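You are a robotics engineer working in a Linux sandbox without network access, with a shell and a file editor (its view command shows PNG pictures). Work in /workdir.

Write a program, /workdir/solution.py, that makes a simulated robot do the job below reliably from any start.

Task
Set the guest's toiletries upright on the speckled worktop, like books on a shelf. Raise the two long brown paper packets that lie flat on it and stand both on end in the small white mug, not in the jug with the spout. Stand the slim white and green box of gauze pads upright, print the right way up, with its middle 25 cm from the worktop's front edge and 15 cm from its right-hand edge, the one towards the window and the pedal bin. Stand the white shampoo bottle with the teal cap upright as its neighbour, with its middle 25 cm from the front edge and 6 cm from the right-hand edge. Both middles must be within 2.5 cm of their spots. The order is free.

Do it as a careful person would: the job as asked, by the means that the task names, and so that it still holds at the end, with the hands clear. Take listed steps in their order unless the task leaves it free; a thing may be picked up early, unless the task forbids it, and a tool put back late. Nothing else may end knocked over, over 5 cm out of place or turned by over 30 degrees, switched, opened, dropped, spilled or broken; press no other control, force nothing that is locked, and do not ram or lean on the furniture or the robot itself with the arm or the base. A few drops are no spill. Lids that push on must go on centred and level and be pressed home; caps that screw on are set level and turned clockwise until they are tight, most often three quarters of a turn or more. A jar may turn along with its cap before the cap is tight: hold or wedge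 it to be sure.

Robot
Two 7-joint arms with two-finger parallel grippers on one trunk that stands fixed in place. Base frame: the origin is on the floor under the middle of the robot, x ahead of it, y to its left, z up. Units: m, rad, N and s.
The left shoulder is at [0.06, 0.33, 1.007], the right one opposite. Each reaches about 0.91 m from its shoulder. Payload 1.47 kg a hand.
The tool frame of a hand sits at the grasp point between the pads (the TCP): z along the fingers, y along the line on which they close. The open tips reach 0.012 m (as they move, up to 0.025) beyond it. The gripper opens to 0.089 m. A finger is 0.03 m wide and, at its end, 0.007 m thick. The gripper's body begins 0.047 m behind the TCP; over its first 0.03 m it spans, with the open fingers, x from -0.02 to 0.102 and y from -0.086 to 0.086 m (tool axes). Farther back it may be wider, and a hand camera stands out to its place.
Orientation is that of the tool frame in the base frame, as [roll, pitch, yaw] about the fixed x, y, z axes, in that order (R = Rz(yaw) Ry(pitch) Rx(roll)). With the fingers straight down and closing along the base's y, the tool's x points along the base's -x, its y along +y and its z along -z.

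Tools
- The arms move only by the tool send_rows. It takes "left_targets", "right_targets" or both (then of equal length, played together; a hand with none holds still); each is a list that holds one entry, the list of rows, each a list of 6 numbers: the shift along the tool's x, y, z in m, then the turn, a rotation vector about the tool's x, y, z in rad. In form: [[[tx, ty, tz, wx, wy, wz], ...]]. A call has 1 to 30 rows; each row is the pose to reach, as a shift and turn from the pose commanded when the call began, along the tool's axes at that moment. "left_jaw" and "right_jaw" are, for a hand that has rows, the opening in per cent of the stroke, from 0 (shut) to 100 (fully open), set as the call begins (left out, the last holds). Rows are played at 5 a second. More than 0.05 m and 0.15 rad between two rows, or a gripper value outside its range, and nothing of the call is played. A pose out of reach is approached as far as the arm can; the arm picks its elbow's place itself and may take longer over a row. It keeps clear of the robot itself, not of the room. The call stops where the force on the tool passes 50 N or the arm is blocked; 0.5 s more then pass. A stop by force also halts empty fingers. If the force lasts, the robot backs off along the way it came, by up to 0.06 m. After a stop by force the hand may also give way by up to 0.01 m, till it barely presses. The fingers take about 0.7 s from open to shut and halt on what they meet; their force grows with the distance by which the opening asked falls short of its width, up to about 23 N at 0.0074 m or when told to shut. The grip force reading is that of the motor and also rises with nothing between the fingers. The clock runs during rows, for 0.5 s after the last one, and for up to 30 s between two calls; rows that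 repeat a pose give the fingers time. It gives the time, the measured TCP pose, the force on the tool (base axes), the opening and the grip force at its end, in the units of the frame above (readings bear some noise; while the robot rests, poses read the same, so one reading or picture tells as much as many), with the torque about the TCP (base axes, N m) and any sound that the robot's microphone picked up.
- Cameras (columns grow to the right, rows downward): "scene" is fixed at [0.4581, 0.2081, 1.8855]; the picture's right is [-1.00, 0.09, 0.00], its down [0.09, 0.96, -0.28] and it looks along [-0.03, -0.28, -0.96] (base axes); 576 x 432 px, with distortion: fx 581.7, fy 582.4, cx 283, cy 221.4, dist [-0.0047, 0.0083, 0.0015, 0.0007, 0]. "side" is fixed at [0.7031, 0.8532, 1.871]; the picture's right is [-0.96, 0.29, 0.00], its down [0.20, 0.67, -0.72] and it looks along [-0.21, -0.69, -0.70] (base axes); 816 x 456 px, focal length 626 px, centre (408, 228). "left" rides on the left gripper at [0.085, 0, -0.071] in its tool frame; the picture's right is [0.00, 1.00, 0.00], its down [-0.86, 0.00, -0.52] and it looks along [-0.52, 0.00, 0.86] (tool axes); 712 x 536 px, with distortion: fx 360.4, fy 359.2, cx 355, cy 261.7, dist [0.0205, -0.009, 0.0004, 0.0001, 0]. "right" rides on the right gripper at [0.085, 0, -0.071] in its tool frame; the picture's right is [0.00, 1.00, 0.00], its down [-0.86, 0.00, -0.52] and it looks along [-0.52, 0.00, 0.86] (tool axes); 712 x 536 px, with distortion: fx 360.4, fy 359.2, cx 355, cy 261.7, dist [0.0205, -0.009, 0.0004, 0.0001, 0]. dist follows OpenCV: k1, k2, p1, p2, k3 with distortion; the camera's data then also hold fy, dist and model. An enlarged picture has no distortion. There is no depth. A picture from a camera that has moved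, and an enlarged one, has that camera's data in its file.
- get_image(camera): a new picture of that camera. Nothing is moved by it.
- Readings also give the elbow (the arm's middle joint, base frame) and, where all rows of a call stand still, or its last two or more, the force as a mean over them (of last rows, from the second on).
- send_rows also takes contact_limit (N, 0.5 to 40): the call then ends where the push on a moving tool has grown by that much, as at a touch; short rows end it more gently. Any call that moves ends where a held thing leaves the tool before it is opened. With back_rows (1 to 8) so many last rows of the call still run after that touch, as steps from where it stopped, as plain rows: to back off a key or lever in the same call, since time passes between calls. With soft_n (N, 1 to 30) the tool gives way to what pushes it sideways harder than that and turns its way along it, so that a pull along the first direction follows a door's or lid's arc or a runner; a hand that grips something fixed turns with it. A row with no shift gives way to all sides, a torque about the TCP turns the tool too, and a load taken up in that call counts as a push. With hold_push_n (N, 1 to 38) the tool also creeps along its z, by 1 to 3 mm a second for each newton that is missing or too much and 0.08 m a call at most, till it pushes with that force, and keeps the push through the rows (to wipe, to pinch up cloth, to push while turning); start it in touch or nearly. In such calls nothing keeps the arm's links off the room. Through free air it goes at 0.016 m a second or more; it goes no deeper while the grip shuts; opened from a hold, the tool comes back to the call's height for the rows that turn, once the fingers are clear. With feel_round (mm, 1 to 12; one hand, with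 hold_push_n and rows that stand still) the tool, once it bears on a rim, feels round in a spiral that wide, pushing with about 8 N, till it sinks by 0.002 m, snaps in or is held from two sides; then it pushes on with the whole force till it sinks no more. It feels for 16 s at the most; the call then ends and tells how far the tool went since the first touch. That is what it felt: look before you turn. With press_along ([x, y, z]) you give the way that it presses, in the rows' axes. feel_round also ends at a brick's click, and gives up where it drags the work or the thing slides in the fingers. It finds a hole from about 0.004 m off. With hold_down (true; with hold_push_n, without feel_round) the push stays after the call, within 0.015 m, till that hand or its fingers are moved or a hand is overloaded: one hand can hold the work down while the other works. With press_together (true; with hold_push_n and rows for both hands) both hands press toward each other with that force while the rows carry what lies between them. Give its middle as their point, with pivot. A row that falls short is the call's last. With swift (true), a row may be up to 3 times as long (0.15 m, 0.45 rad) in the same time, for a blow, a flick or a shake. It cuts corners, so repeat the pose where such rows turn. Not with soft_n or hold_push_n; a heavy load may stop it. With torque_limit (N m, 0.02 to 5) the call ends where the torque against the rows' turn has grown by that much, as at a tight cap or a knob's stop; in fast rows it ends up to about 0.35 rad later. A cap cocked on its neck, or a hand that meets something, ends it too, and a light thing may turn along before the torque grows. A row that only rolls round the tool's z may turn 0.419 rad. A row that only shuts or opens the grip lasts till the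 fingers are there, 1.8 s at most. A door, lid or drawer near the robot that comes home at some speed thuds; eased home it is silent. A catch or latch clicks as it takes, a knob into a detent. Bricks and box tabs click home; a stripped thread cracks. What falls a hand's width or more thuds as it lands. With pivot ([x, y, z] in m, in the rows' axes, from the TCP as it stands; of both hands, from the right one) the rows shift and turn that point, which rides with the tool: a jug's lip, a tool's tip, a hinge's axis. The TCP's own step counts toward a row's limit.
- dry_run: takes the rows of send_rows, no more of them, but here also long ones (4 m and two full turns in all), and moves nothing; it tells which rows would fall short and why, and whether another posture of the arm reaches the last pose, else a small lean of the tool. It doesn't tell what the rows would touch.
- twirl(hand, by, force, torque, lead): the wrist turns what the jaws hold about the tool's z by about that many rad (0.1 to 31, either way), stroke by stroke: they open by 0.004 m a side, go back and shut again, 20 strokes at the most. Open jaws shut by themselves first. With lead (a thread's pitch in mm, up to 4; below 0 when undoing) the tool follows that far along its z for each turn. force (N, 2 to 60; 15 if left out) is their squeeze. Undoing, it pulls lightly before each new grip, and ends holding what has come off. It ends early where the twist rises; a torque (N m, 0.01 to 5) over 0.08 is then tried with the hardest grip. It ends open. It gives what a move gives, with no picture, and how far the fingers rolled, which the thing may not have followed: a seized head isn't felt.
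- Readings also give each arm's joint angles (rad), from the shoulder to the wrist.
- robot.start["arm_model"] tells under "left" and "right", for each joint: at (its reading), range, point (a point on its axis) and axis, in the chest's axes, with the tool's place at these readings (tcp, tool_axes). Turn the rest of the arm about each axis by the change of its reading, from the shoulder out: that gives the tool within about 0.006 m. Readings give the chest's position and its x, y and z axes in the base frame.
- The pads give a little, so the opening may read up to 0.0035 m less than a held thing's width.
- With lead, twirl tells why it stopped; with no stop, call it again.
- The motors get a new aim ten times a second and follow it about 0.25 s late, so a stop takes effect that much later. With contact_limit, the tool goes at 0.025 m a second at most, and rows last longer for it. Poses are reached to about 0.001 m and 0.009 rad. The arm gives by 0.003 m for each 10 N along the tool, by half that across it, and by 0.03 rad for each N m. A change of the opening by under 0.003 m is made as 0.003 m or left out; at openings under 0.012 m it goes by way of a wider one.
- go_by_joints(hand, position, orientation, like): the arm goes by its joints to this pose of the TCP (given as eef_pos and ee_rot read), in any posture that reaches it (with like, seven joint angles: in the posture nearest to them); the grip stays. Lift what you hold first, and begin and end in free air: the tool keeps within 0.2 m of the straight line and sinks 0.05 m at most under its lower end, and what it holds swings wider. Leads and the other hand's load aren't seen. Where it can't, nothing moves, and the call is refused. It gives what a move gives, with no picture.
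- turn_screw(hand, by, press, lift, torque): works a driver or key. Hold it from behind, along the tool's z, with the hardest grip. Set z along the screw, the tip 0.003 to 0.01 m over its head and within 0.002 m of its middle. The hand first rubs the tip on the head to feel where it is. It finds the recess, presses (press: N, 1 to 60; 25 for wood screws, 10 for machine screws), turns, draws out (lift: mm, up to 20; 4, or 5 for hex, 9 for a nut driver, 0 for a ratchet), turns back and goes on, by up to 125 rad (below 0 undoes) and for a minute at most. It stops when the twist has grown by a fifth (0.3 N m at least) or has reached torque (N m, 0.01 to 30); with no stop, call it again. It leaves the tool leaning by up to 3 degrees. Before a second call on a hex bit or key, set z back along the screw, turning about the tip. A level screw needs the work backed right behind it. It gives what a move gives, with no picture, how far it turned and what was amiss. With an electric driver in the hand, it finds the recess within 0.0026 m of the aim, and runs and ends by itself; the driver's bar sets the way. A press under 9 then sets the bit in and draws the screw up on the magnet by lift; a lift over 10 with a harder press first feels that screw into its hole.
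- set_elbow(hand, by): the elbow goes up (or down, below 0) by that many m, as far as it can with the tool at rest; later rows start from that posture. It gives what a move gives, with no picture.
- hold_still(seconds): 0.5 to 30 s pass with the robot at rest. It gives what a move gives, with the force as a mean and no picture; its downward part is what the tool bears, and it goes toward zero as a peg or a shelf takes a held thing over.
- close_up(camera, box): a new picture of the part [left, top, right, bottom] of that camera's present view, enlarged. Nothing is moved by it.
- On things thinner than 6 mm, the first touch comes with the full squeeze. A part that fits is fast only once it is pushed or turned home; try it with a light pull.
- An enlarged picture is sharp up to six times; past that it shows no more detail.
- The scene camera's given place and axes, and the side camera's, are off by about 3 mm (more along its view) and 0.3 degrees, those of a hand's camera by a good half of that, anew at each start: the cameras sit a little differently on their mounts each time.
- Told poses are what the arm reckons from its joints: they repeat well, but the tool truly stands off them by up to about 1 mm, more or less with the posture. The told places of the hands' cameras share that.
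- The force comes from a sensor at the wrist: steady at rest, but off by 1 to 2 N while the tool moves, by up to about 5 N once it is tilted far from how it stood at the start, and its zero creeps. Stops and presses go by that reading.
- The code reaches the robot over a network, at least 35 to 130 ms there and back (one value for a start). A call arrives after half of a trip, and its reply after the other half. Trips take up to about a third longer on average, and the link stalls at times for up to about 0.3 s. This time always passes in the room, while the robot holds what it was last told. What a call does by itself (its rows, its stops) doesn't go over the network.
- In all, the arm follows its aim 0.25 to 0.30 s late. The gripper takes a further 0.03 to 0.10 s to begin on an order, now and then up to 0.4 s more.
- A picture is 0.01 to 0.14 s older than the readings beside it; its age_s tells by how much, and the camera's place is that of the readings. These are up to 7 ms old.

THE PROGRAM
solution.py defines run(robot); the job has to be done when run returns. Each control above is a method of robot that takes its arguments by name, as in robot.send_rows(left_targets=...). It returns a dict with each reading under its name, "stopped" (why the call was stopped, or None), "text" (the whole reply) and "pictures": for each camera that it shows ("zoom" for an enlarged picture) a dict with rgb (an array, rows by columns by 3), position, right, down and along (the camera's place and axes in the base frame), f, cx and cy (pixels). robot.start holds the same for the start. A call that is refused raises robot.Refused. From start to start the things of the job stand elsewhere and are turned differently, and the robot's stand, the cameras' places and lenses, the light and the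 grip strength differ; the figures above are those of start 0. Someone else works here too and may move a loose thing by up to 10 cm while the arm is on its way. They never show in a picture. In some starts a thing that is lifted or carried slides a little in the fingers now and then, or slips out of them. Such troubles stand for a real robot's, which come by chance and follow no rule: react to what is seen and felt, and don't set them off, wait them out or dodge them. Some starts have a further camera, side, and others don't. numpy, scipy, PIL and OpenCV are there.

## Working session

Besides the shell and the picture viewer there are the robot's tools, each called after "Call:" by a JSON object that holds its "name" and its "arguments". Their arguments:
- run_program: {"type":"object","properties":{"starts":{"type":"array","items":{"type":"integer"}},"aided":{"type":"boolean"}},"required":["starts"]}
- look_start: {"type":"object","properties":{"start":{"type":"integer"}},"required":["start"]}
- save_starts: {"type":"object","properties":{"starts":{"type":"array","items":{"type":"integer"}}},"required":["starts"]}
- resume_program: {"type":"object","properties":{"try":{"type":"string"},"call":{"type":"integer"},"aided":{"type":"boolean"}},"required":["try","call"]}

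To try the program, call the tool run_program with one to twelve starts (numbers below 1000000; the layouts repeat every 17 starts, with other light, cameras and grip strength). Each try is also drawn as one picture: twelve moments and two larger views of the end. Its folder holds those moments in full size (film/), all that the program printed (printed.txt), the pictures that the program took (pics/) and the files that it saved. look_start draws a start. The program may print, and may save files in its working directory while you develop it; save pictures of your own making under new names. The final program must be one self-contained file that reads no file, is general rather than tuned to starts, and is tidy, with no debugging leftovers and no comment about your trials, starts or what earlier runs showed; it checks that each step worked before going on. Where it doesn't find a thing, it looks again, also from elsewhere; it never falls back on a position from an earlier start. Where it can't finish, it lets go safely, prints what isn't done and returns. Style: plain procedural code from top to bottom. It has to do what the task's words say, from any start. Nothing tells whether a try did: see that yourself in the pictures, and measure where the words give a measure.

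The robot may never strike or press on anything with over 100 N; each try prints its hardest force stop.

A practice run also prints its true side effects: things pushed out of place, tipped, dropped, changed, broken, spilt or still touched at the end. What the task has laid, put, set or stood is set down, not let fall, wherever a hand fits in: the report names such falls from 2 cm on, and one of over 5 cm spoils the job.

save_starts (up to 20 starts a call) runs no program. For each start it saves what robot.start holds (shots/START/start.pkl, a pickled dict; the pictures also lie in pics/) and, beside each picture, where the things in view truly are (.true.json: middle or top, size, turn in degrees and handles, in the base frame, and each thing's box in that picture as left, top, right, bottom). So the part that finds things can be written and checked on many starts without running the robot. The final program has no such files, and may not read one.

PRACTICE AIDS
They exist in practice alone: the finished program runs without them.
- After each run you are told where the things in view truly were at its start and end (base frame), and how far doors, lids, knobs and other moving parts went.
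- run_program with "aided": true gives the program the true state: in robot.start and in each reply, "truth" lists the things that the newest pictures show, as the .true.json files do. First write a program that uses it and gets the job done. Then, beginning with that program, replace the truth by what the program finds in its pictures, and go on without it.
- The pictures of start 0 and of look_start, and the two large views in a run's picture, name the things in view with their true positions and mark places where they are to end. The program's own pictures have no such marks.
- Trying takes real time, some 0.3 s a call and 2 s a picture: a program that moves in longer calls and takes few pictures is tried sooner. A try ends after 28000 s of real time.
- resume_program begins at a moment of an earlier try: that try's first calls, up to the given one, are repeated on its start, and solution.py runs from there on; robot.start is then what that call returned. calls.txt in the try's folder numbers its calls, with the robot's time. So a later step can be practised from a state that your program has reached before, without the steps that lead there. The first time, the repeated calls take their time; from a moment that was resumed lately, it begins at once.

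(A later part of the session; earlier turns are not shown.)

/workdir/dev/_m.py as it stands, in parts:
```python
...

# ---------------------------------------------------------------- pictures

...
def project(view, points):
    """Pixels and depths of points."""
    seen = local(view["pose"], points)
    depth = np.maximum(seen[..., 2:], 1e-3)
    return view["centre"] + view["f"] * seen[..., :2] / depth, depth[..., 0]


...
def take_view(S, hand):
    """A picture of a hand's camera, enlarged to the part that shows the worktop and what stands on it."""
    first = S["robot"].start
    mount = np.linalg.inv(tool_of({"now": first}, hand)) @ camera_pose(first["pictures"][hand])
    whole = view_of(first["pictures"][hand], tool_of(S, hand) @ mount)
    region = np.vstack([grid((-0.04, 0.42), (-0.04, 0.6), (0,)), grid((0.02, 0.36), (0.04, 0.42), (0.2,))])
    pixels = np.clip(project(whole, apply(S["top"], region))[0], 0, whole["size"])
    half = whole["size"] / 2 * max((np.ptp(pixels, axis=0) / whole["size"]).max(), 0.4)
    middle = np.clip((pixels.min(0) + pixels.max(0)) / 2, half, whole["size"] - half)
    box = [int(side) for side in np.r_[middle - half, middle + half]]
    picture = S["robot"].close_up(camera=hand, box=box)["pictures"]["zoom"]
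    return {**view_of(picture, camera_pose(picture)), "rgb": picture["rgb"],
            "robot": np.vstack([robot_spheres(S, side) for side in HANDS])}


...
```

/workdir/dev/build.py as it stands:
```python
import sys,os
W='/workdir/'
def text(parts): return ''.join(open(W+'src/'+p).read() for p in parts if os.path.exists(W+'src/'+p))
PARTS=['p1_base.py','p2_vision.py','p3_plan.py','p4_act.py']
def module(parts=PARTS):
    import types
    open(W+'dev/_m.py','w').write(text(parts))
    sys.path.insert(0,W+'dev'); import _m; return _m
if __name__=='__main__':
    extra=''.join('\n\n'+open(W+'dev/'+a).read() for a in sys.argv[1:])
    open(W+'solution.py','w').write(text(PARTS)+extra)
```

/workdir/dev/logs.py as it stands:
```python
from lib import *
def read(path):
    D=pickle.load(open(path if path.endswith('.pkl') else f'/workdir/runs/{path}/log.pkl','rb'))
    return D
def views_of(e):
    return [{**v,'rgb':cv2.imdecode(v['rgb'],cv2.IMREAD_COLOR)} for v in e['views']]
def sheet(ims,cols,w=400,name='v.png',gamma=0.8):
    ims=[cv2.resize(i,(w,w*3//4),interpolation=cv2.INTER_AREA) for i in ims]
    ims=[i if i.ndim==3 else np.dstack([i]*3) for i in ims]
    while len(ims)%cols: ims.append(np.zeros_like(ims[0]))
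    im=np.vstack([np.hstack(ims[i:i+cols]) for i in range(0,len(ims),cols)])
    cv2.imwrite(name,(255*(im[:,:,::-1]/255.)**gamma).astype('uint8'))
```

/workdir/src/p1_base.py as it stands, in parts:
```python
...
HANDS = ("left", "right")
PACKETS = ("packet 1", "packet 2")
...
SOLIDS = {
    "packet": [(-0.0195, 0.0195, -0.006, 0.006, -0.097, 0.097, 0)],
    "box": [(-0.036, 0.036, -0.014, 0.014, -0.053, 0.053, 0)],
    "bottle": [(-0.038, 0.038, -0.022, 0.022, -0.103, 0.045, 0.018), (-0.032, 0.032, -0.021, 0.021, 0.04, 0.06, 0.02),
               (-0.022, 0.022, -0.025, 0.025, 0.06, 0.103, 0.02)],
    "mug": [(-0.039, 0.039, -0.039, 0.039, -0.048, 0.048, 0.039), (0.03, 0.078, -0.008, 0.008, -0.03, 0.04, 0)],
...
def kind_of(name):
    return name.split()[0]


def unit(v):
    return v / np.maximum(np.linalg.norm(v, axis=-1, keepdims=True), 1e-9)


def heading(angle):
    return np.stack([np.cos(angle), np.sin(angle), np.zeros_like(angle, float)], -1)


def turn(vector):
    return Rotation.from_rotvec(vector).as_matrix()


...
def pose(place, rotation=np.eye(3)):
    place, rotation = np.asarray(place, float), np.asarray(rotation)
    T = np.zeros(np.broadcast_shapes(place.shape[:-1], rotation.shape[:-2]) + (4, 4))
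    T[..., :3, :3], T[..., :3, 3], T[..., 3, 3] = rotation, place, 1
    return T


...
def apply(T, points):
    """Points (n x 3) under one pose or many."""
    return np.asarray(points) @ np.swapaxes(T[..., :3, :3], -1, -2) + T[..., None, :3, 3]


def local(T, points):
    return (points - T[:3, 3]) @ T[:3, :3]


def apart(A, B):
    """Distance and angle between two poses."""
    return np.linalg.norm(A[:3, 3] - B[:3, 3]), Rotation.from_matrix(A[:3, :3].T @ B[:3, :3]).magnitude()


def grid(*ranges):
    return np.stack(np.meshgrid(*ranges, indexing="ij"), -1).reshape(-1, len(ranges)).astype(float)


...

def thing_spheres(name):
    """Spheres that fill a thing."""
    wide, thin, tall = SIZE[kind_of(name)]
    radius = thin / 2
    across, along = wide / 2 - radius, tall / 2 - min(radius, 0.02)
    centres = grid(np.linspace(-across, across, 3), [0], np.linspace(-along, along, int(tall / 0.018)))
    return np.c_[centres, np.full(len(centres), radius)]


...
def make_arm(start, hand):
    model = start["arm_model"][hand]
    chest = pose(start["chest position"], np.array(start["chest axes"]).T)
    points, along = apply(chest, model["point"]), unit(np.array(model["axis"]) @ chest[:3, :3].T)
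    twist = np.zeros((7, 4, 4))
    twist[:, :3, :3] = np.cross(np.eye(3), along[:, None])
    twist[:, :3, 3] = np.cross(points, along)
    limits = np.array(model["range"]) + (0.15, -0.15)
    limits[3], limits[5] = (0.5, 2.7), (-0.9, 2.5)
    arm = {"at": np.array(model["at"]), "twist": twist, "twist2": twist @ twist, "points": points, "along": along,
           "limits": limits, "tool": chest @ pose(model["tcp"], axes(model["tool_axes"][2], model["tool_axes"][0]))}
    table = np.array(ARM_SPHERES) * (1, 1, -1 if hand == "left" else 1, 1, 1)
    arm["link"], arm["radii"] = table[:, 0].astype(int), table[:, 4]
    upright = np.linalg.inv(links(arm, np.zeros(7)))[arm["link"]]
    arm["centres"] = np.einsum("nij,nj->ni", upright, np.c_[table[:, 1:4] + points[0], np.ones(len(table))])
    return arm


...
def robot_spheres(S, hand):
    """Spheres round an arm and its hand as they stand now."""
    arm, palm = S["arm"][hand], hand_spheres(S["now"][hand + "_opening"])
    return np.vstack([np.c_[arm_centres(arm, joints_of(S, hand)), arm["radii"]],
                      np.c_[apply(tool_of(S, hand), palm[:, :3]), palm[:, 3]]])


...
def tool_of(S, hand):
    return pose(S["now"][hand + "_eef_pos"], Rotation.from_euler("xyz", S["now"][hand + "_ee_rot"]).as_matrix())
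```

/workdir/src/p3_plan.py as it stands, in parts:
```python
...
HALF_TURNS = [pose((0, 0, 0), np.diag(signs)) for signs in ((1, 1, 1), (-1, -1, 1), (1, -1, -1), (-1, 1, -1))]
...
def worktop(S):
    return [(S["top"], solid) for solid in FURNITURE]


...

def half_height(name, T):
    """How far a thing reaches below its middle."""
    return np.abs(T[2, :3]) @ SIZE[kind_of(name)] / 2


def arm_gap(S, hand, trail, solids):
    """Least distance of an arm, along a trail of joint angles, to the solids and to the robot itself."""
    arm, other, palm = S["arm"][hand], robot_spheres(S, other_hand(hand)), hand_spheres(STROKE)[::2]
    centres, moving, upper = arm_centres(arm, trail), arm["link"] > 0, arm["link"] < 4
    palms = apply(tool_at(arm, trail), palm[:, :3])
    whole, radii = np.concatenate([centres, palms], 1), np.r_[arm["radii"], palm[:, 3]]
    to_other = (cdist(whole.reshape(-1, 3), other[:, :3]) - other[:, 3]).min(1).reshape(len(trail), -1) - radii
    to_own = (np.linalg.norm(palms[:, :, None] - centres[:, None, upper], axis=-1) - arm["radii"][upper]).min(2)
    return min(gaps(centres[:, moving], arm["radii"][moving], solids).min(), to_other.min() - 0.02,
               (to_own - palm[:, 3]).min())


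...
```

View /workdir/dev/v.png

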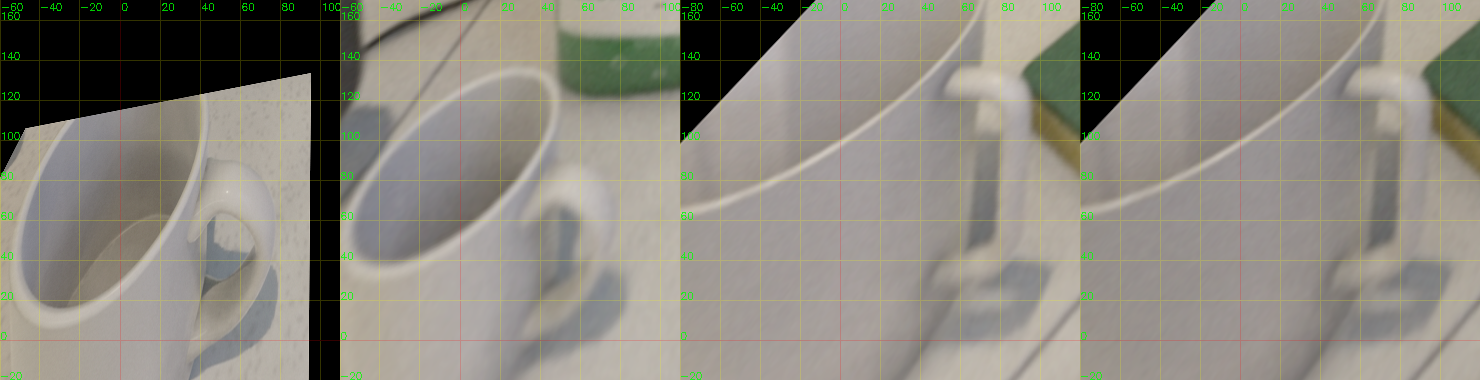

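```bash
cd /workdir; cat > src/p2_vision.py <<'E'


# ---------------------------------------------------------------- what the things look like

BROWN, TEAL, GREEN = 2, 3, 4  # layers of a picture's cues, after the two that hold its edges


def ring(wide, thin, rounding, height, count=20):
    """Points round a level rectangle with rounded corners, given by its half sizes."""
    way = heading((np.arange(count) + 0.5) * 2 * np.pi / count)
    return rounding * way + np.sign(way) * (wide - rounding, thin - rounding, 0) + height * Z


def handle(path, half_width):
    """Rings round a strap that follows a path of (x, z) points."""
    path = np.insert(np.array(path), 1, 0, axis=1)
    outward, way = np.cross(unit(np.gradient(path, axis=0)), Y), heading((np.arange(8) + 0.5) * np.pi / 4)
    return path[:, None] + 0.005 * way[:, :1] * outward[:, None] + half_width * way[:, 1:2] * Y


def edge_points(begin, end, one_side, other_side, sharp):
    """Rows of point, direction, the normals of the two faces that meet there, and whether they meet sharply."""
    count = max(round(np.linalg.norm(end - begin) / 0.012), 1)
    return [np.r_[begin + (end - begin) * (i + 0.5) / count, unit(end - begin), one_side, other_side, sharp]
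            for i in range(count)]


def skin_edges(rings, ends=(), sharp=False):
    """Edges of a skin over rings: those along it, and those round the end rings named."""
    rings, rows = np.array(rings), []
    ahead = np.roll(rings, -1, 1)
    normals = unit(np.cross(ahead[1:] - rings[:-1], rings[1:] - ahead[:-1]))
    normals *= np.sign(np.sum(normals * (rings[1:] - rings[1:].mean(1, keepdims=True))))
    for i, j in np.ndindex(normals.shape[:2]):
        rows += edge_points(rings[i, j], rings[i + 1, j], normals[i, j], normals[i, j - 1], sharp)
    for end, j in itertools.product(ends, range(rings.shape[1])):
        rows += edge_points(rings[end, j], ahead[end, j], normals[end, j], Z if end else -Z, True)
    return rows


def marks(layer, weight, points, normal):
    """Rows of point, normal, cue layer and weight; a weight below 0 says that the colour is not there."""
    return np.c_[points, np.broadcast_to(normal, points.shape), [(layer, weight)] * len(points)]


def make_looks():
    """For each kind, its edges and its colour marks."""
    corners, along = ring(0.0195, 0.096, 0, 0, 4)[:, (0, 2, 1)], np.linspace(-0.088, 0.088, 12)
    packet = [row for i in range(4) for row in edge_points(corners[i - 1], corners[i], Y, -Y, True)]
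    around = np.vstack([grid((-0.026, 0.026), [0], along), grid((-0.012, 0, 0.012), [0], (-0.103, 0.103))])
    packet_marks = [marks(BROWN, weight, points, side * Y) for side in (-1, 1)
                    for weight, points in ((1, grid((-0.013, 0, 0.013), [0], along)), (-0.6, around))]

    box = skin_edges([ring(0.036, 0.013, 0, height, 4) for height in (-0.0525, 0.0525)], (0, -1), True)
    box_marks = [marks(GREEN, 1, grid(np.linspace(-0.025, 0.025, 6), (-0.004, 0.004), [0.0525]), Z)]
    for side, (weight, across, heights) in itertools.product((-1, 1), (
            (1, (-0.027, -0.009, 0.009, 0.027), (0.05, -0.034, -0.044)),
            (1, (-0.005, 0.005), (0.013, -0.002, -0.01)),
            (-1, (-0.027, 0.027), (0.024, 0.013, -0.002, -0.018)),
            (-1, (-0.01, 0.01), (0.025, -0.026)))):
        box_marks.append(marks(GREEN, weight, grid(across, [side * 0.013], heights), side * Y))
    box_marks.append(marks(GREEN, -0.6, grid((-0.044, 0.044), (-0.008, 0, 0.008), [0.0525]), Z))

    body = [ring(0.038, 0.022, 0.019, -0.1025), ring(0.038, 0.022, 0.019, 0.04), ring(0.021, 0.019, 0.019, 0.07)]
    cap = [ring(0.02, 0.02, 0.02, height) for height in (0.073, 0.1025)]
    bottle = skin_edges(body, (0,)) + skin_edges(cap, (0, -1))
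    bottle_marks = [marks(TEAL, 1, grid((-0.01, 0, 0.01), (-0.01, 0, 0.01), [0.1025]), Z)]
    for weight, height in ((1, 0.081), (1, 0.095), (-0.5, 0.062)):
        points = ring(0.02, 0.02, 0.02, height, 12)
        bottle_marks.append(marks(TEAL, weight, points, unit(points * (1, 1, 0))))

    mug = skin_edges([ring(0.038, 0.038, 0.038, height, 24) for height in (-0.046, 0.0475)], (0, -1))
    mug += skin_edges(handle([(0.042, 0.025), (0.055, 0.028), (0.068, 0.02), (0.072, 0.003), (0.062, -0.02),
                              (0.044, -0.033)], 0.007))
    jug = skin_edges([ring(0.052, 0.052, 0.052, -0.071, 28), ring(0.059, 0.059, 0.059, 0.0725, 28)], (0, -1))
    jug += skin_edges(handle([(0.06, 0.054), (0.08, 0.054), (0.087, 0.043), (0.087, -0.022), (0.078, -0.036),
                              (0.057, -0.039)], 0.006))
    plain = [np.zeros((0, 8))]
    return {kind: (np.array(edges), np.vstack(colours)) for kind, edges, colours in (
        ("packet", packet, packet_marks), ("box", box, box_marks), ("bottle", bottle, bottle_marks),
        ("mug", mug, plain), ("jug", jug, plain))}


LOOKS = make_looks()


# ---------------------------------------------------------------- pictures

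def camera_pose(picture):
    return pose(picture["position"], np.array([picture["right"], picture["down"], picture["along"]]).T)


def view_of(picture, camera):
    return {"pose": camera, "f": picture["f"], "centre": np.array([picture["cx"], picture["cy"]]),
            "size": np.array(picture["rgb"].shape[1::-1])}


def project(view, points):
    """Pixels and depths of points."""
    seen = local(view["pose"], points)
    depth = np.maximum(seen[..., 2:], 1e-3)
    return view["centre"] + view["f"] * seen[..., :2] / depth, depth[..., 0]


def in_picture(view, pixels):
    return np.all((pixels > 2) & (pixels < view["size"] - 3), -1)


def sample(image, pixels):
    column, row = np.rint(pixels).astype(int).T
    return image[row, column]


def ramp(values, low, high):
    return np.clip((values - low) / (high - low), 0, 1)


def add_cues(S, hand, view):
    """Work out a picture's edges, as strength with doubled angle, and how brown, teal and green it is."""
    image = np.log(cv2.GaussianBlur(view["rgb"].astype(np.float32), (0, 0), 0.9) + 6)
    warm, leafy = image[..., 0] - image[..., 2], image[..., 1] - (image[..., 0] + image[..., 2]) / 2
    pixels, _ = project(view, apply(S["top"], grid(np.linspace(0.04, 0.38, 24), np.linspace(0.04, 0.42, 24), [0])))
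    pixels = pixels[in_picture(view, pixels)]
    if len(pixels) > 300 and not S["held"]:
        S["white"][hand] = np.median(sample(warm, pixels)), np.median(sample(leafy, pixels))
    warm, leafy = warm - S["white"][hand][0], leafy - S["white"][hand][1]
    layers = np.dstack([image.mean(2), 0.5 * warm])
    across, down = (cv2.Sobel(layers, -1, *order, scale=1 / 8) for order in ((1, 0), (0, 1)))
    strongest = cv2.dilate(np.sum(across ** 2 + down ** 2, 2), np.ones((3, 3))) + 0.012 ** 2
    view["cues"] = np.dstack([
        np.sum(across ** 2 - down ** 2, 2) / strongest, np.sum(2 * across * down, 2) / strongest,
        ramp(warm, 0.28, 0.52) * ramp(leafy / np.maximum(warm, 0.1), 0.42, 0.3) * ramp(leafy, 0, 0.05),
        ramp(-warm, 0.2, 0.45) * ramp(leafy, 0.02, 0.1),
        np.clip((leafy - 0.25 * np.abs(warm) - 0.01) / 0.07, 0, 3)]).astype(np.float32)
    view["blurred"] = {}
    return view


def take_view(S, hand):
    """A picture of a hand's camera, enlarged to the part that shows the worktop and what stands on it."""
    first = S["robot"].start
    mount = np.linalg.inv(tool_of({"now": first}, hand)) @ camera_pose(first["pictures"][hand])
    whole = view_of(first["pictures"][hand], tool_of(S, hand) @ mount)
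    region = np.vstack([grid((-0.05, 0.42), (-0.05, 0.6), (0,)), grid((-0.01, 0.36), (0.03, 0.42), (0.21,))])
    pixels = np.clip(project(whole, apply(S["top"], region))[0], 0, whole["size"])
    half = whole["size"] / 2 * max((np.ptp(pixels, axis=0) / whole["size"]).max(), 0.4)
    middle = np.clip((pixels.min(0) + pixels.max(0)) / 2, half, whole["size"] - half)
    box = [int(side) for side in np.r_[middle - half, middle + half]]
    picture = S["robot"].close_up(camera=hand, box=box)["pictures"]["zoom"]
    return add_cues(S, hand, {**view_of(picture, camera_pose(picture)), "rgb": picture["rgb"],
                              "robot": np.vstack([robot_spheres(S, side) for side in HANDS])})


def cues_of(view, blur):
    """The cues blurred by about so many pixels, scaled so that a clean edge still gives 1."""
    level = int(np.clip(np.rint(2 * np.log2(blur)), 0, 8))
    if level not in view["blurred"]:
        sigma = 2 ** (level / 2)
        gain = np.float32([np.hypot(1, sigma)] * 2 + [1] * 3)
        view["blurred"][level] = cv2.GaussianBlur(view["cues"], (0, 0), sigma) * gain
    return view["blurred"][level]


def cover(view, things):
    """For each pixel, the depth behind which the robot or one of the things hides the view."""
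    pixels, depths = project(view, view["robot"][:, :3])
    shapes = [(depth - radius, pixel + ring(1, 1, 1, 0, 12)[:, :2] * view["f"] * radius / (depth - radius / 2))
              for pixel, depth, radius in zip(pixels, depths, view["robot"][:, 3]) if depth > 1.5 * radius]
    for name, T in things.items():
        for x0, x1, y0, y1, z0, z1, rounding in SOLIDS[kind_of(name)]:
            rim = ring((x1 - x0) / 2 + 0.002, (y1 - y0) / 2, rounding, 0, 12) + ((x0 + x1) / 2, (y0 + y1) / 2, 0)
            pixels, depths = project(view, apply(T, np.vstack([rim + z0 * Z, rim + z1 * Z])))
            if depths.min() > 0.01:
                shapes.append((depths.min() if name in PACKETS else np.percentile(depths, 25), pixels))
    depth_map = np.full(view["size"][::-1], 9, np.float32)
    for depth, pixels in sorted(shapes, key=lambda shape: -shape[0]):
        cv2.fillConvexPoly(depth_map, cv2.convexHull(np.clip(pixels, -9999, 9999).astype(np.int32)), depth)
    return depth_map


# ---------------------------------------------------------------- finding things

def visible(view, seen_from, points, facing):
    """For a model's points under many poses: the pose and point numbers, pixels and rays of those in sight."""
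    which, point = np.nonzero(facing)
    rays = (seen_from[:, :3, :3] @ points.T + seen_from[:, :3, 3:])[which, :, point]
    pixels = view["centre"] + view["f"] * rays[:, :2] / np.maximum(rays[:, 2:], 1e-3)
    shown = np.flatnonzero(in_picture(view, pixels) & (rays[:, 2] > 0.02))
    shown = shown[sample(view["cover"], pixels[shown]) > rays[shown, 2]]
    return which[shown], point[shown], pixels[shown], rays[shown]


def match(views, kind, poses, tolerance, stride=1):
    """How well a thing at each pose agrees with the pictures (about 0 to 1), and how much of it they show."""
    edges, colours = LOOKS[kind][0][::stride], LOOKS[kind][1][::stride]
    sums, middle = np.zeros((4, len(poses))), poses[:, :3, 3].mean(0)
    for view in views:
        seen_from = np.linalg.inv(view["pose"]) @ poses
        eyes = -np.einsum("nij,ni->nj", seen_from[:, :3, :3], seen_from[:, :3, 3])
        cues = cues_of(view, tolerance * view["f"] / max(np.linalg.norm(middle - view["pose"][:3, 3]), 0.15))
        one, other, front = (eyes @ normals.T > np.sum(points * normals, 1) + least for points, normals, least in (
            (edges[:, :3], edges[:, 6:9], 0), (edges[:, :3], edges[:, 9:12], 0),
            (colours[:, :3], colours[:, 3:6], 0.2 * np.linalg.norm(eyes, axis=1, keepdims=True))))
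        which, point, pixels, rays = visible(view, seen_from, edges[:, :3],
                                             (one ^ other) | (one & (edges[:, 12] > 0)))
        way = (seen_from[:, :3, :3] @ edges[:, 3:6].T)[which, :, point]
        way = way[:, :2] - rays[:, :2] / rays[:, 2:] * way[:, 2:]
        length, found = np.sum(way ** 2, 1) + 1e-9, sample(cues, pixels)
        agree = (found[:, 0] * (way[:, 1] ** 2 - way[:, 0] ** 2) - 2 * found[:, 1] * way[:, 0] * way[:, 1]) / length
        weight = np.minimum(np.sqrt(length), 1)
        sums[0] += np.bincount(which, weight * np.tanh(np.maximum(1.3 * agree, -0.3)), len(poses))
        sums[1] += np.bincount(which, weight, len(poses))
        which, point, pixels, _ = visible(view, seen_from, colours[:, :3], front)
        found = sample(cues, pixels)[np.arange(len(point)), colours[point, 6].astype(int)]
        sums[2] += np.bincount(which, colours[point, 7] * np.minimum(found, 1), len(poses))
        sums[3] += np.bincount(which, np.maximum(colours[point, 7], 0), len(poses))
    outline, colour = sums[0] / (sums[1] + 8 / stride), sums[2] / (sums[3] + 4 / stride)
    return (outline + colour) / 2 if len(colours) else outline, sums[1] * stride


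def refine(views, kind, poses, freedom, rounds, frame=None):
    """Improve poses by random steps that shrink, dropping the worst as it goes. Returns the best and its match.

    Freedom scales the shifts along and turns about the frame's axes; without a frame, about the base's axes
    through the thing's middle.
    """
    dice = np.random.default_rng(0)
    for step in rounds:
        tries = max(300 // len(poses), 12)
        moves = dice.normal(size=(len(poses), tries, 6)) * freedom * step * (dice.random((len(poses), tries, 6)) < 0.7)
        moves[:, 0] = 0
        about = pose(poses[:, None, :3, 3]) if frame is None else frame
        moved = pose(moves[..., :3], turn(moves[..., 3:].reshape(-1, 3)).reshape(len(poses), tries, 3, 3))
        tried = about @ moved @ np.linalg.inv(about) @ poses[:, None]
        scores = match(views, kind, tried.reshape(-1, 4, 4), max(0.7 * step, 0.0015))[0].reshape(len(poses), tries)
        poses = tried[np.arange(len(poses)), scores.argmax(1)][np.argsort(-scores.max(1))][:(len(poses) + 1) // 2]
    score, shown = match(views, kind, poses[:1], 0.002)
    return poses[0], score[0], shown[0]


def covered(views, things, name):
    """The views, each with what hides a thing in it."""
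    others = {other: T for other, T in things.items() if other != name}
    return [{**view, "cover": cover(view, others)} for view in views]


def resting_poses(S, kind, lying):
    """A coarse grid of all poses in which a thing may rest on the worktop."""
    rests = [turn(-np.pi / 2 * X), turn(np.pi / 2 * Y)][:1 if kind == "packet" else 2] if lying else [np.eye(3)]
    count = {"mug": 8, "jug": 8}.get(kind, 24 if lying and kind != "packet" else 12)
    circle = np.pi if count == 12 else 2 * np.pi
    places = grid(np.arange(0, 0.42, 0.01), np.arange(0, 0.66 if kind == "jug" else 0.56, 0.01), [0])
    return np.concatenate([S["top"] @ pose(places + half_height(kind, pose(Z, rest)) * Z, turn(yaw * Z) @ rest)
                           for rest in rests for yaw in np.arange(count) * circle / count])


def best_of(views, kind, poses, freedom):
    """The best fit that can be reached from a wide choice of poses."""
    scores = np.concatenate([match(views, kind, poses[i:i + 3000], 0.006, 3)[0] for i in range(0, len(poses), 3000)])
    poses = poses[np.argsort(-scores)[:1500]]
    poses = poses[np.argsort(-match(views, kind, poses, 0.005)[0])[:48]]
    return refine(views, kind, poses, freedom, (0.005, 0.004, 0.003, 0.003, 0.002, 0.002, 0.0015, 0.001, 0.001))


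def find_worktop(S, views):
    return True


def update_things(S, views, search):
    pass
E
python - <<'E'
s=open('/workdir/src/p3_plan.py').read()
i=s.index('def half_height'); j=s.index('def arm_gap')
hh=s[i:j]; s=s[:i]+s[j:]
open('/workdir/src/p3_plan.py','w').write(s)
b=open('/workdir/src/p1_base.py').read()
b=b.replace('def thing_spheres',hh+'def thing_spheres')
open('/workdir/src/p1_base.py','w').write(b)
E
cd dev; cat > vis.py <<'E'
import build; M=build.module()
from logs import *
import glob,time,sys
np.set_printoptions(precision=3,suppress=True,linewidth=200)
def prep(e,S):
    S['held']=e['held']; S['top']=e['top']
    return [M.add_cues(S,v['hand'],v) for v in views_of(e)]
def newS(): return {'white':{h:(0.15,0.0) for h in M.HANDS},'held':None}
def draw(v,things,cover=None):
    im=v['rgb'].copy()
    for n,T in things.items():
        vv=M.covered([v],things,n)[0]; E,C=M.LOOKS[M.kind_of(n)]
        sf=np.linalg.inv(v['pose'])@T[None]; eye=M.local(T,v['pose'][:3,3])
        one=((eye-E[:,:3])*E[:,6:9]).sum(1)>0; oth=((eye-E[:,:3])*E[:,9:12]).sum(1)>0
        _,pt,px,_=M.visible(vv,sf,E[:,:3],((one^oth)|(one&(E[:,12]>0)))[None])
        for p in px: cv2.circle(im,tuple(np.rint(p).astype(int)),1,(255,0,0),-1)
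    if cover: 
        c=M.cover(v,{}); im[(c<9)&(cv2.dilate(c,np.ones((3,3)))>=9)]=(255,255,0)
    return im
def err(n,A,B):
    k=M.kind_of(n); F=M.HALF_TURNS[:{'packet':4,'box':2,'bottle':2}.get(k,1)]
    return 1000*np.linalg.norm(A[:3,3]-B[:3,3]),np.degrees(min(M.apart(A@f,B)[1] for f in F))
E
cat > v1.py <<'E'
from vis import *
L=read('008_start26')['log']; S=newS(); V=prep(L[0],S); ims=[]
for v in V[1:3]+prep(L[3],S)[:1]:
    c=M.cues_of(v,2)
    ims+=[draw(v,L[0]['after'],True),(np.clip(np.hypot(c[...,0],c[...,1]),0,1)*255).astype('uint8'),(np.clip(c[...,[2,4,3]],0,1)*255).astype('uint8')]
sheet(ims,3,530,gamma=1)
E
python v1.py
```

```text
(no output)
```

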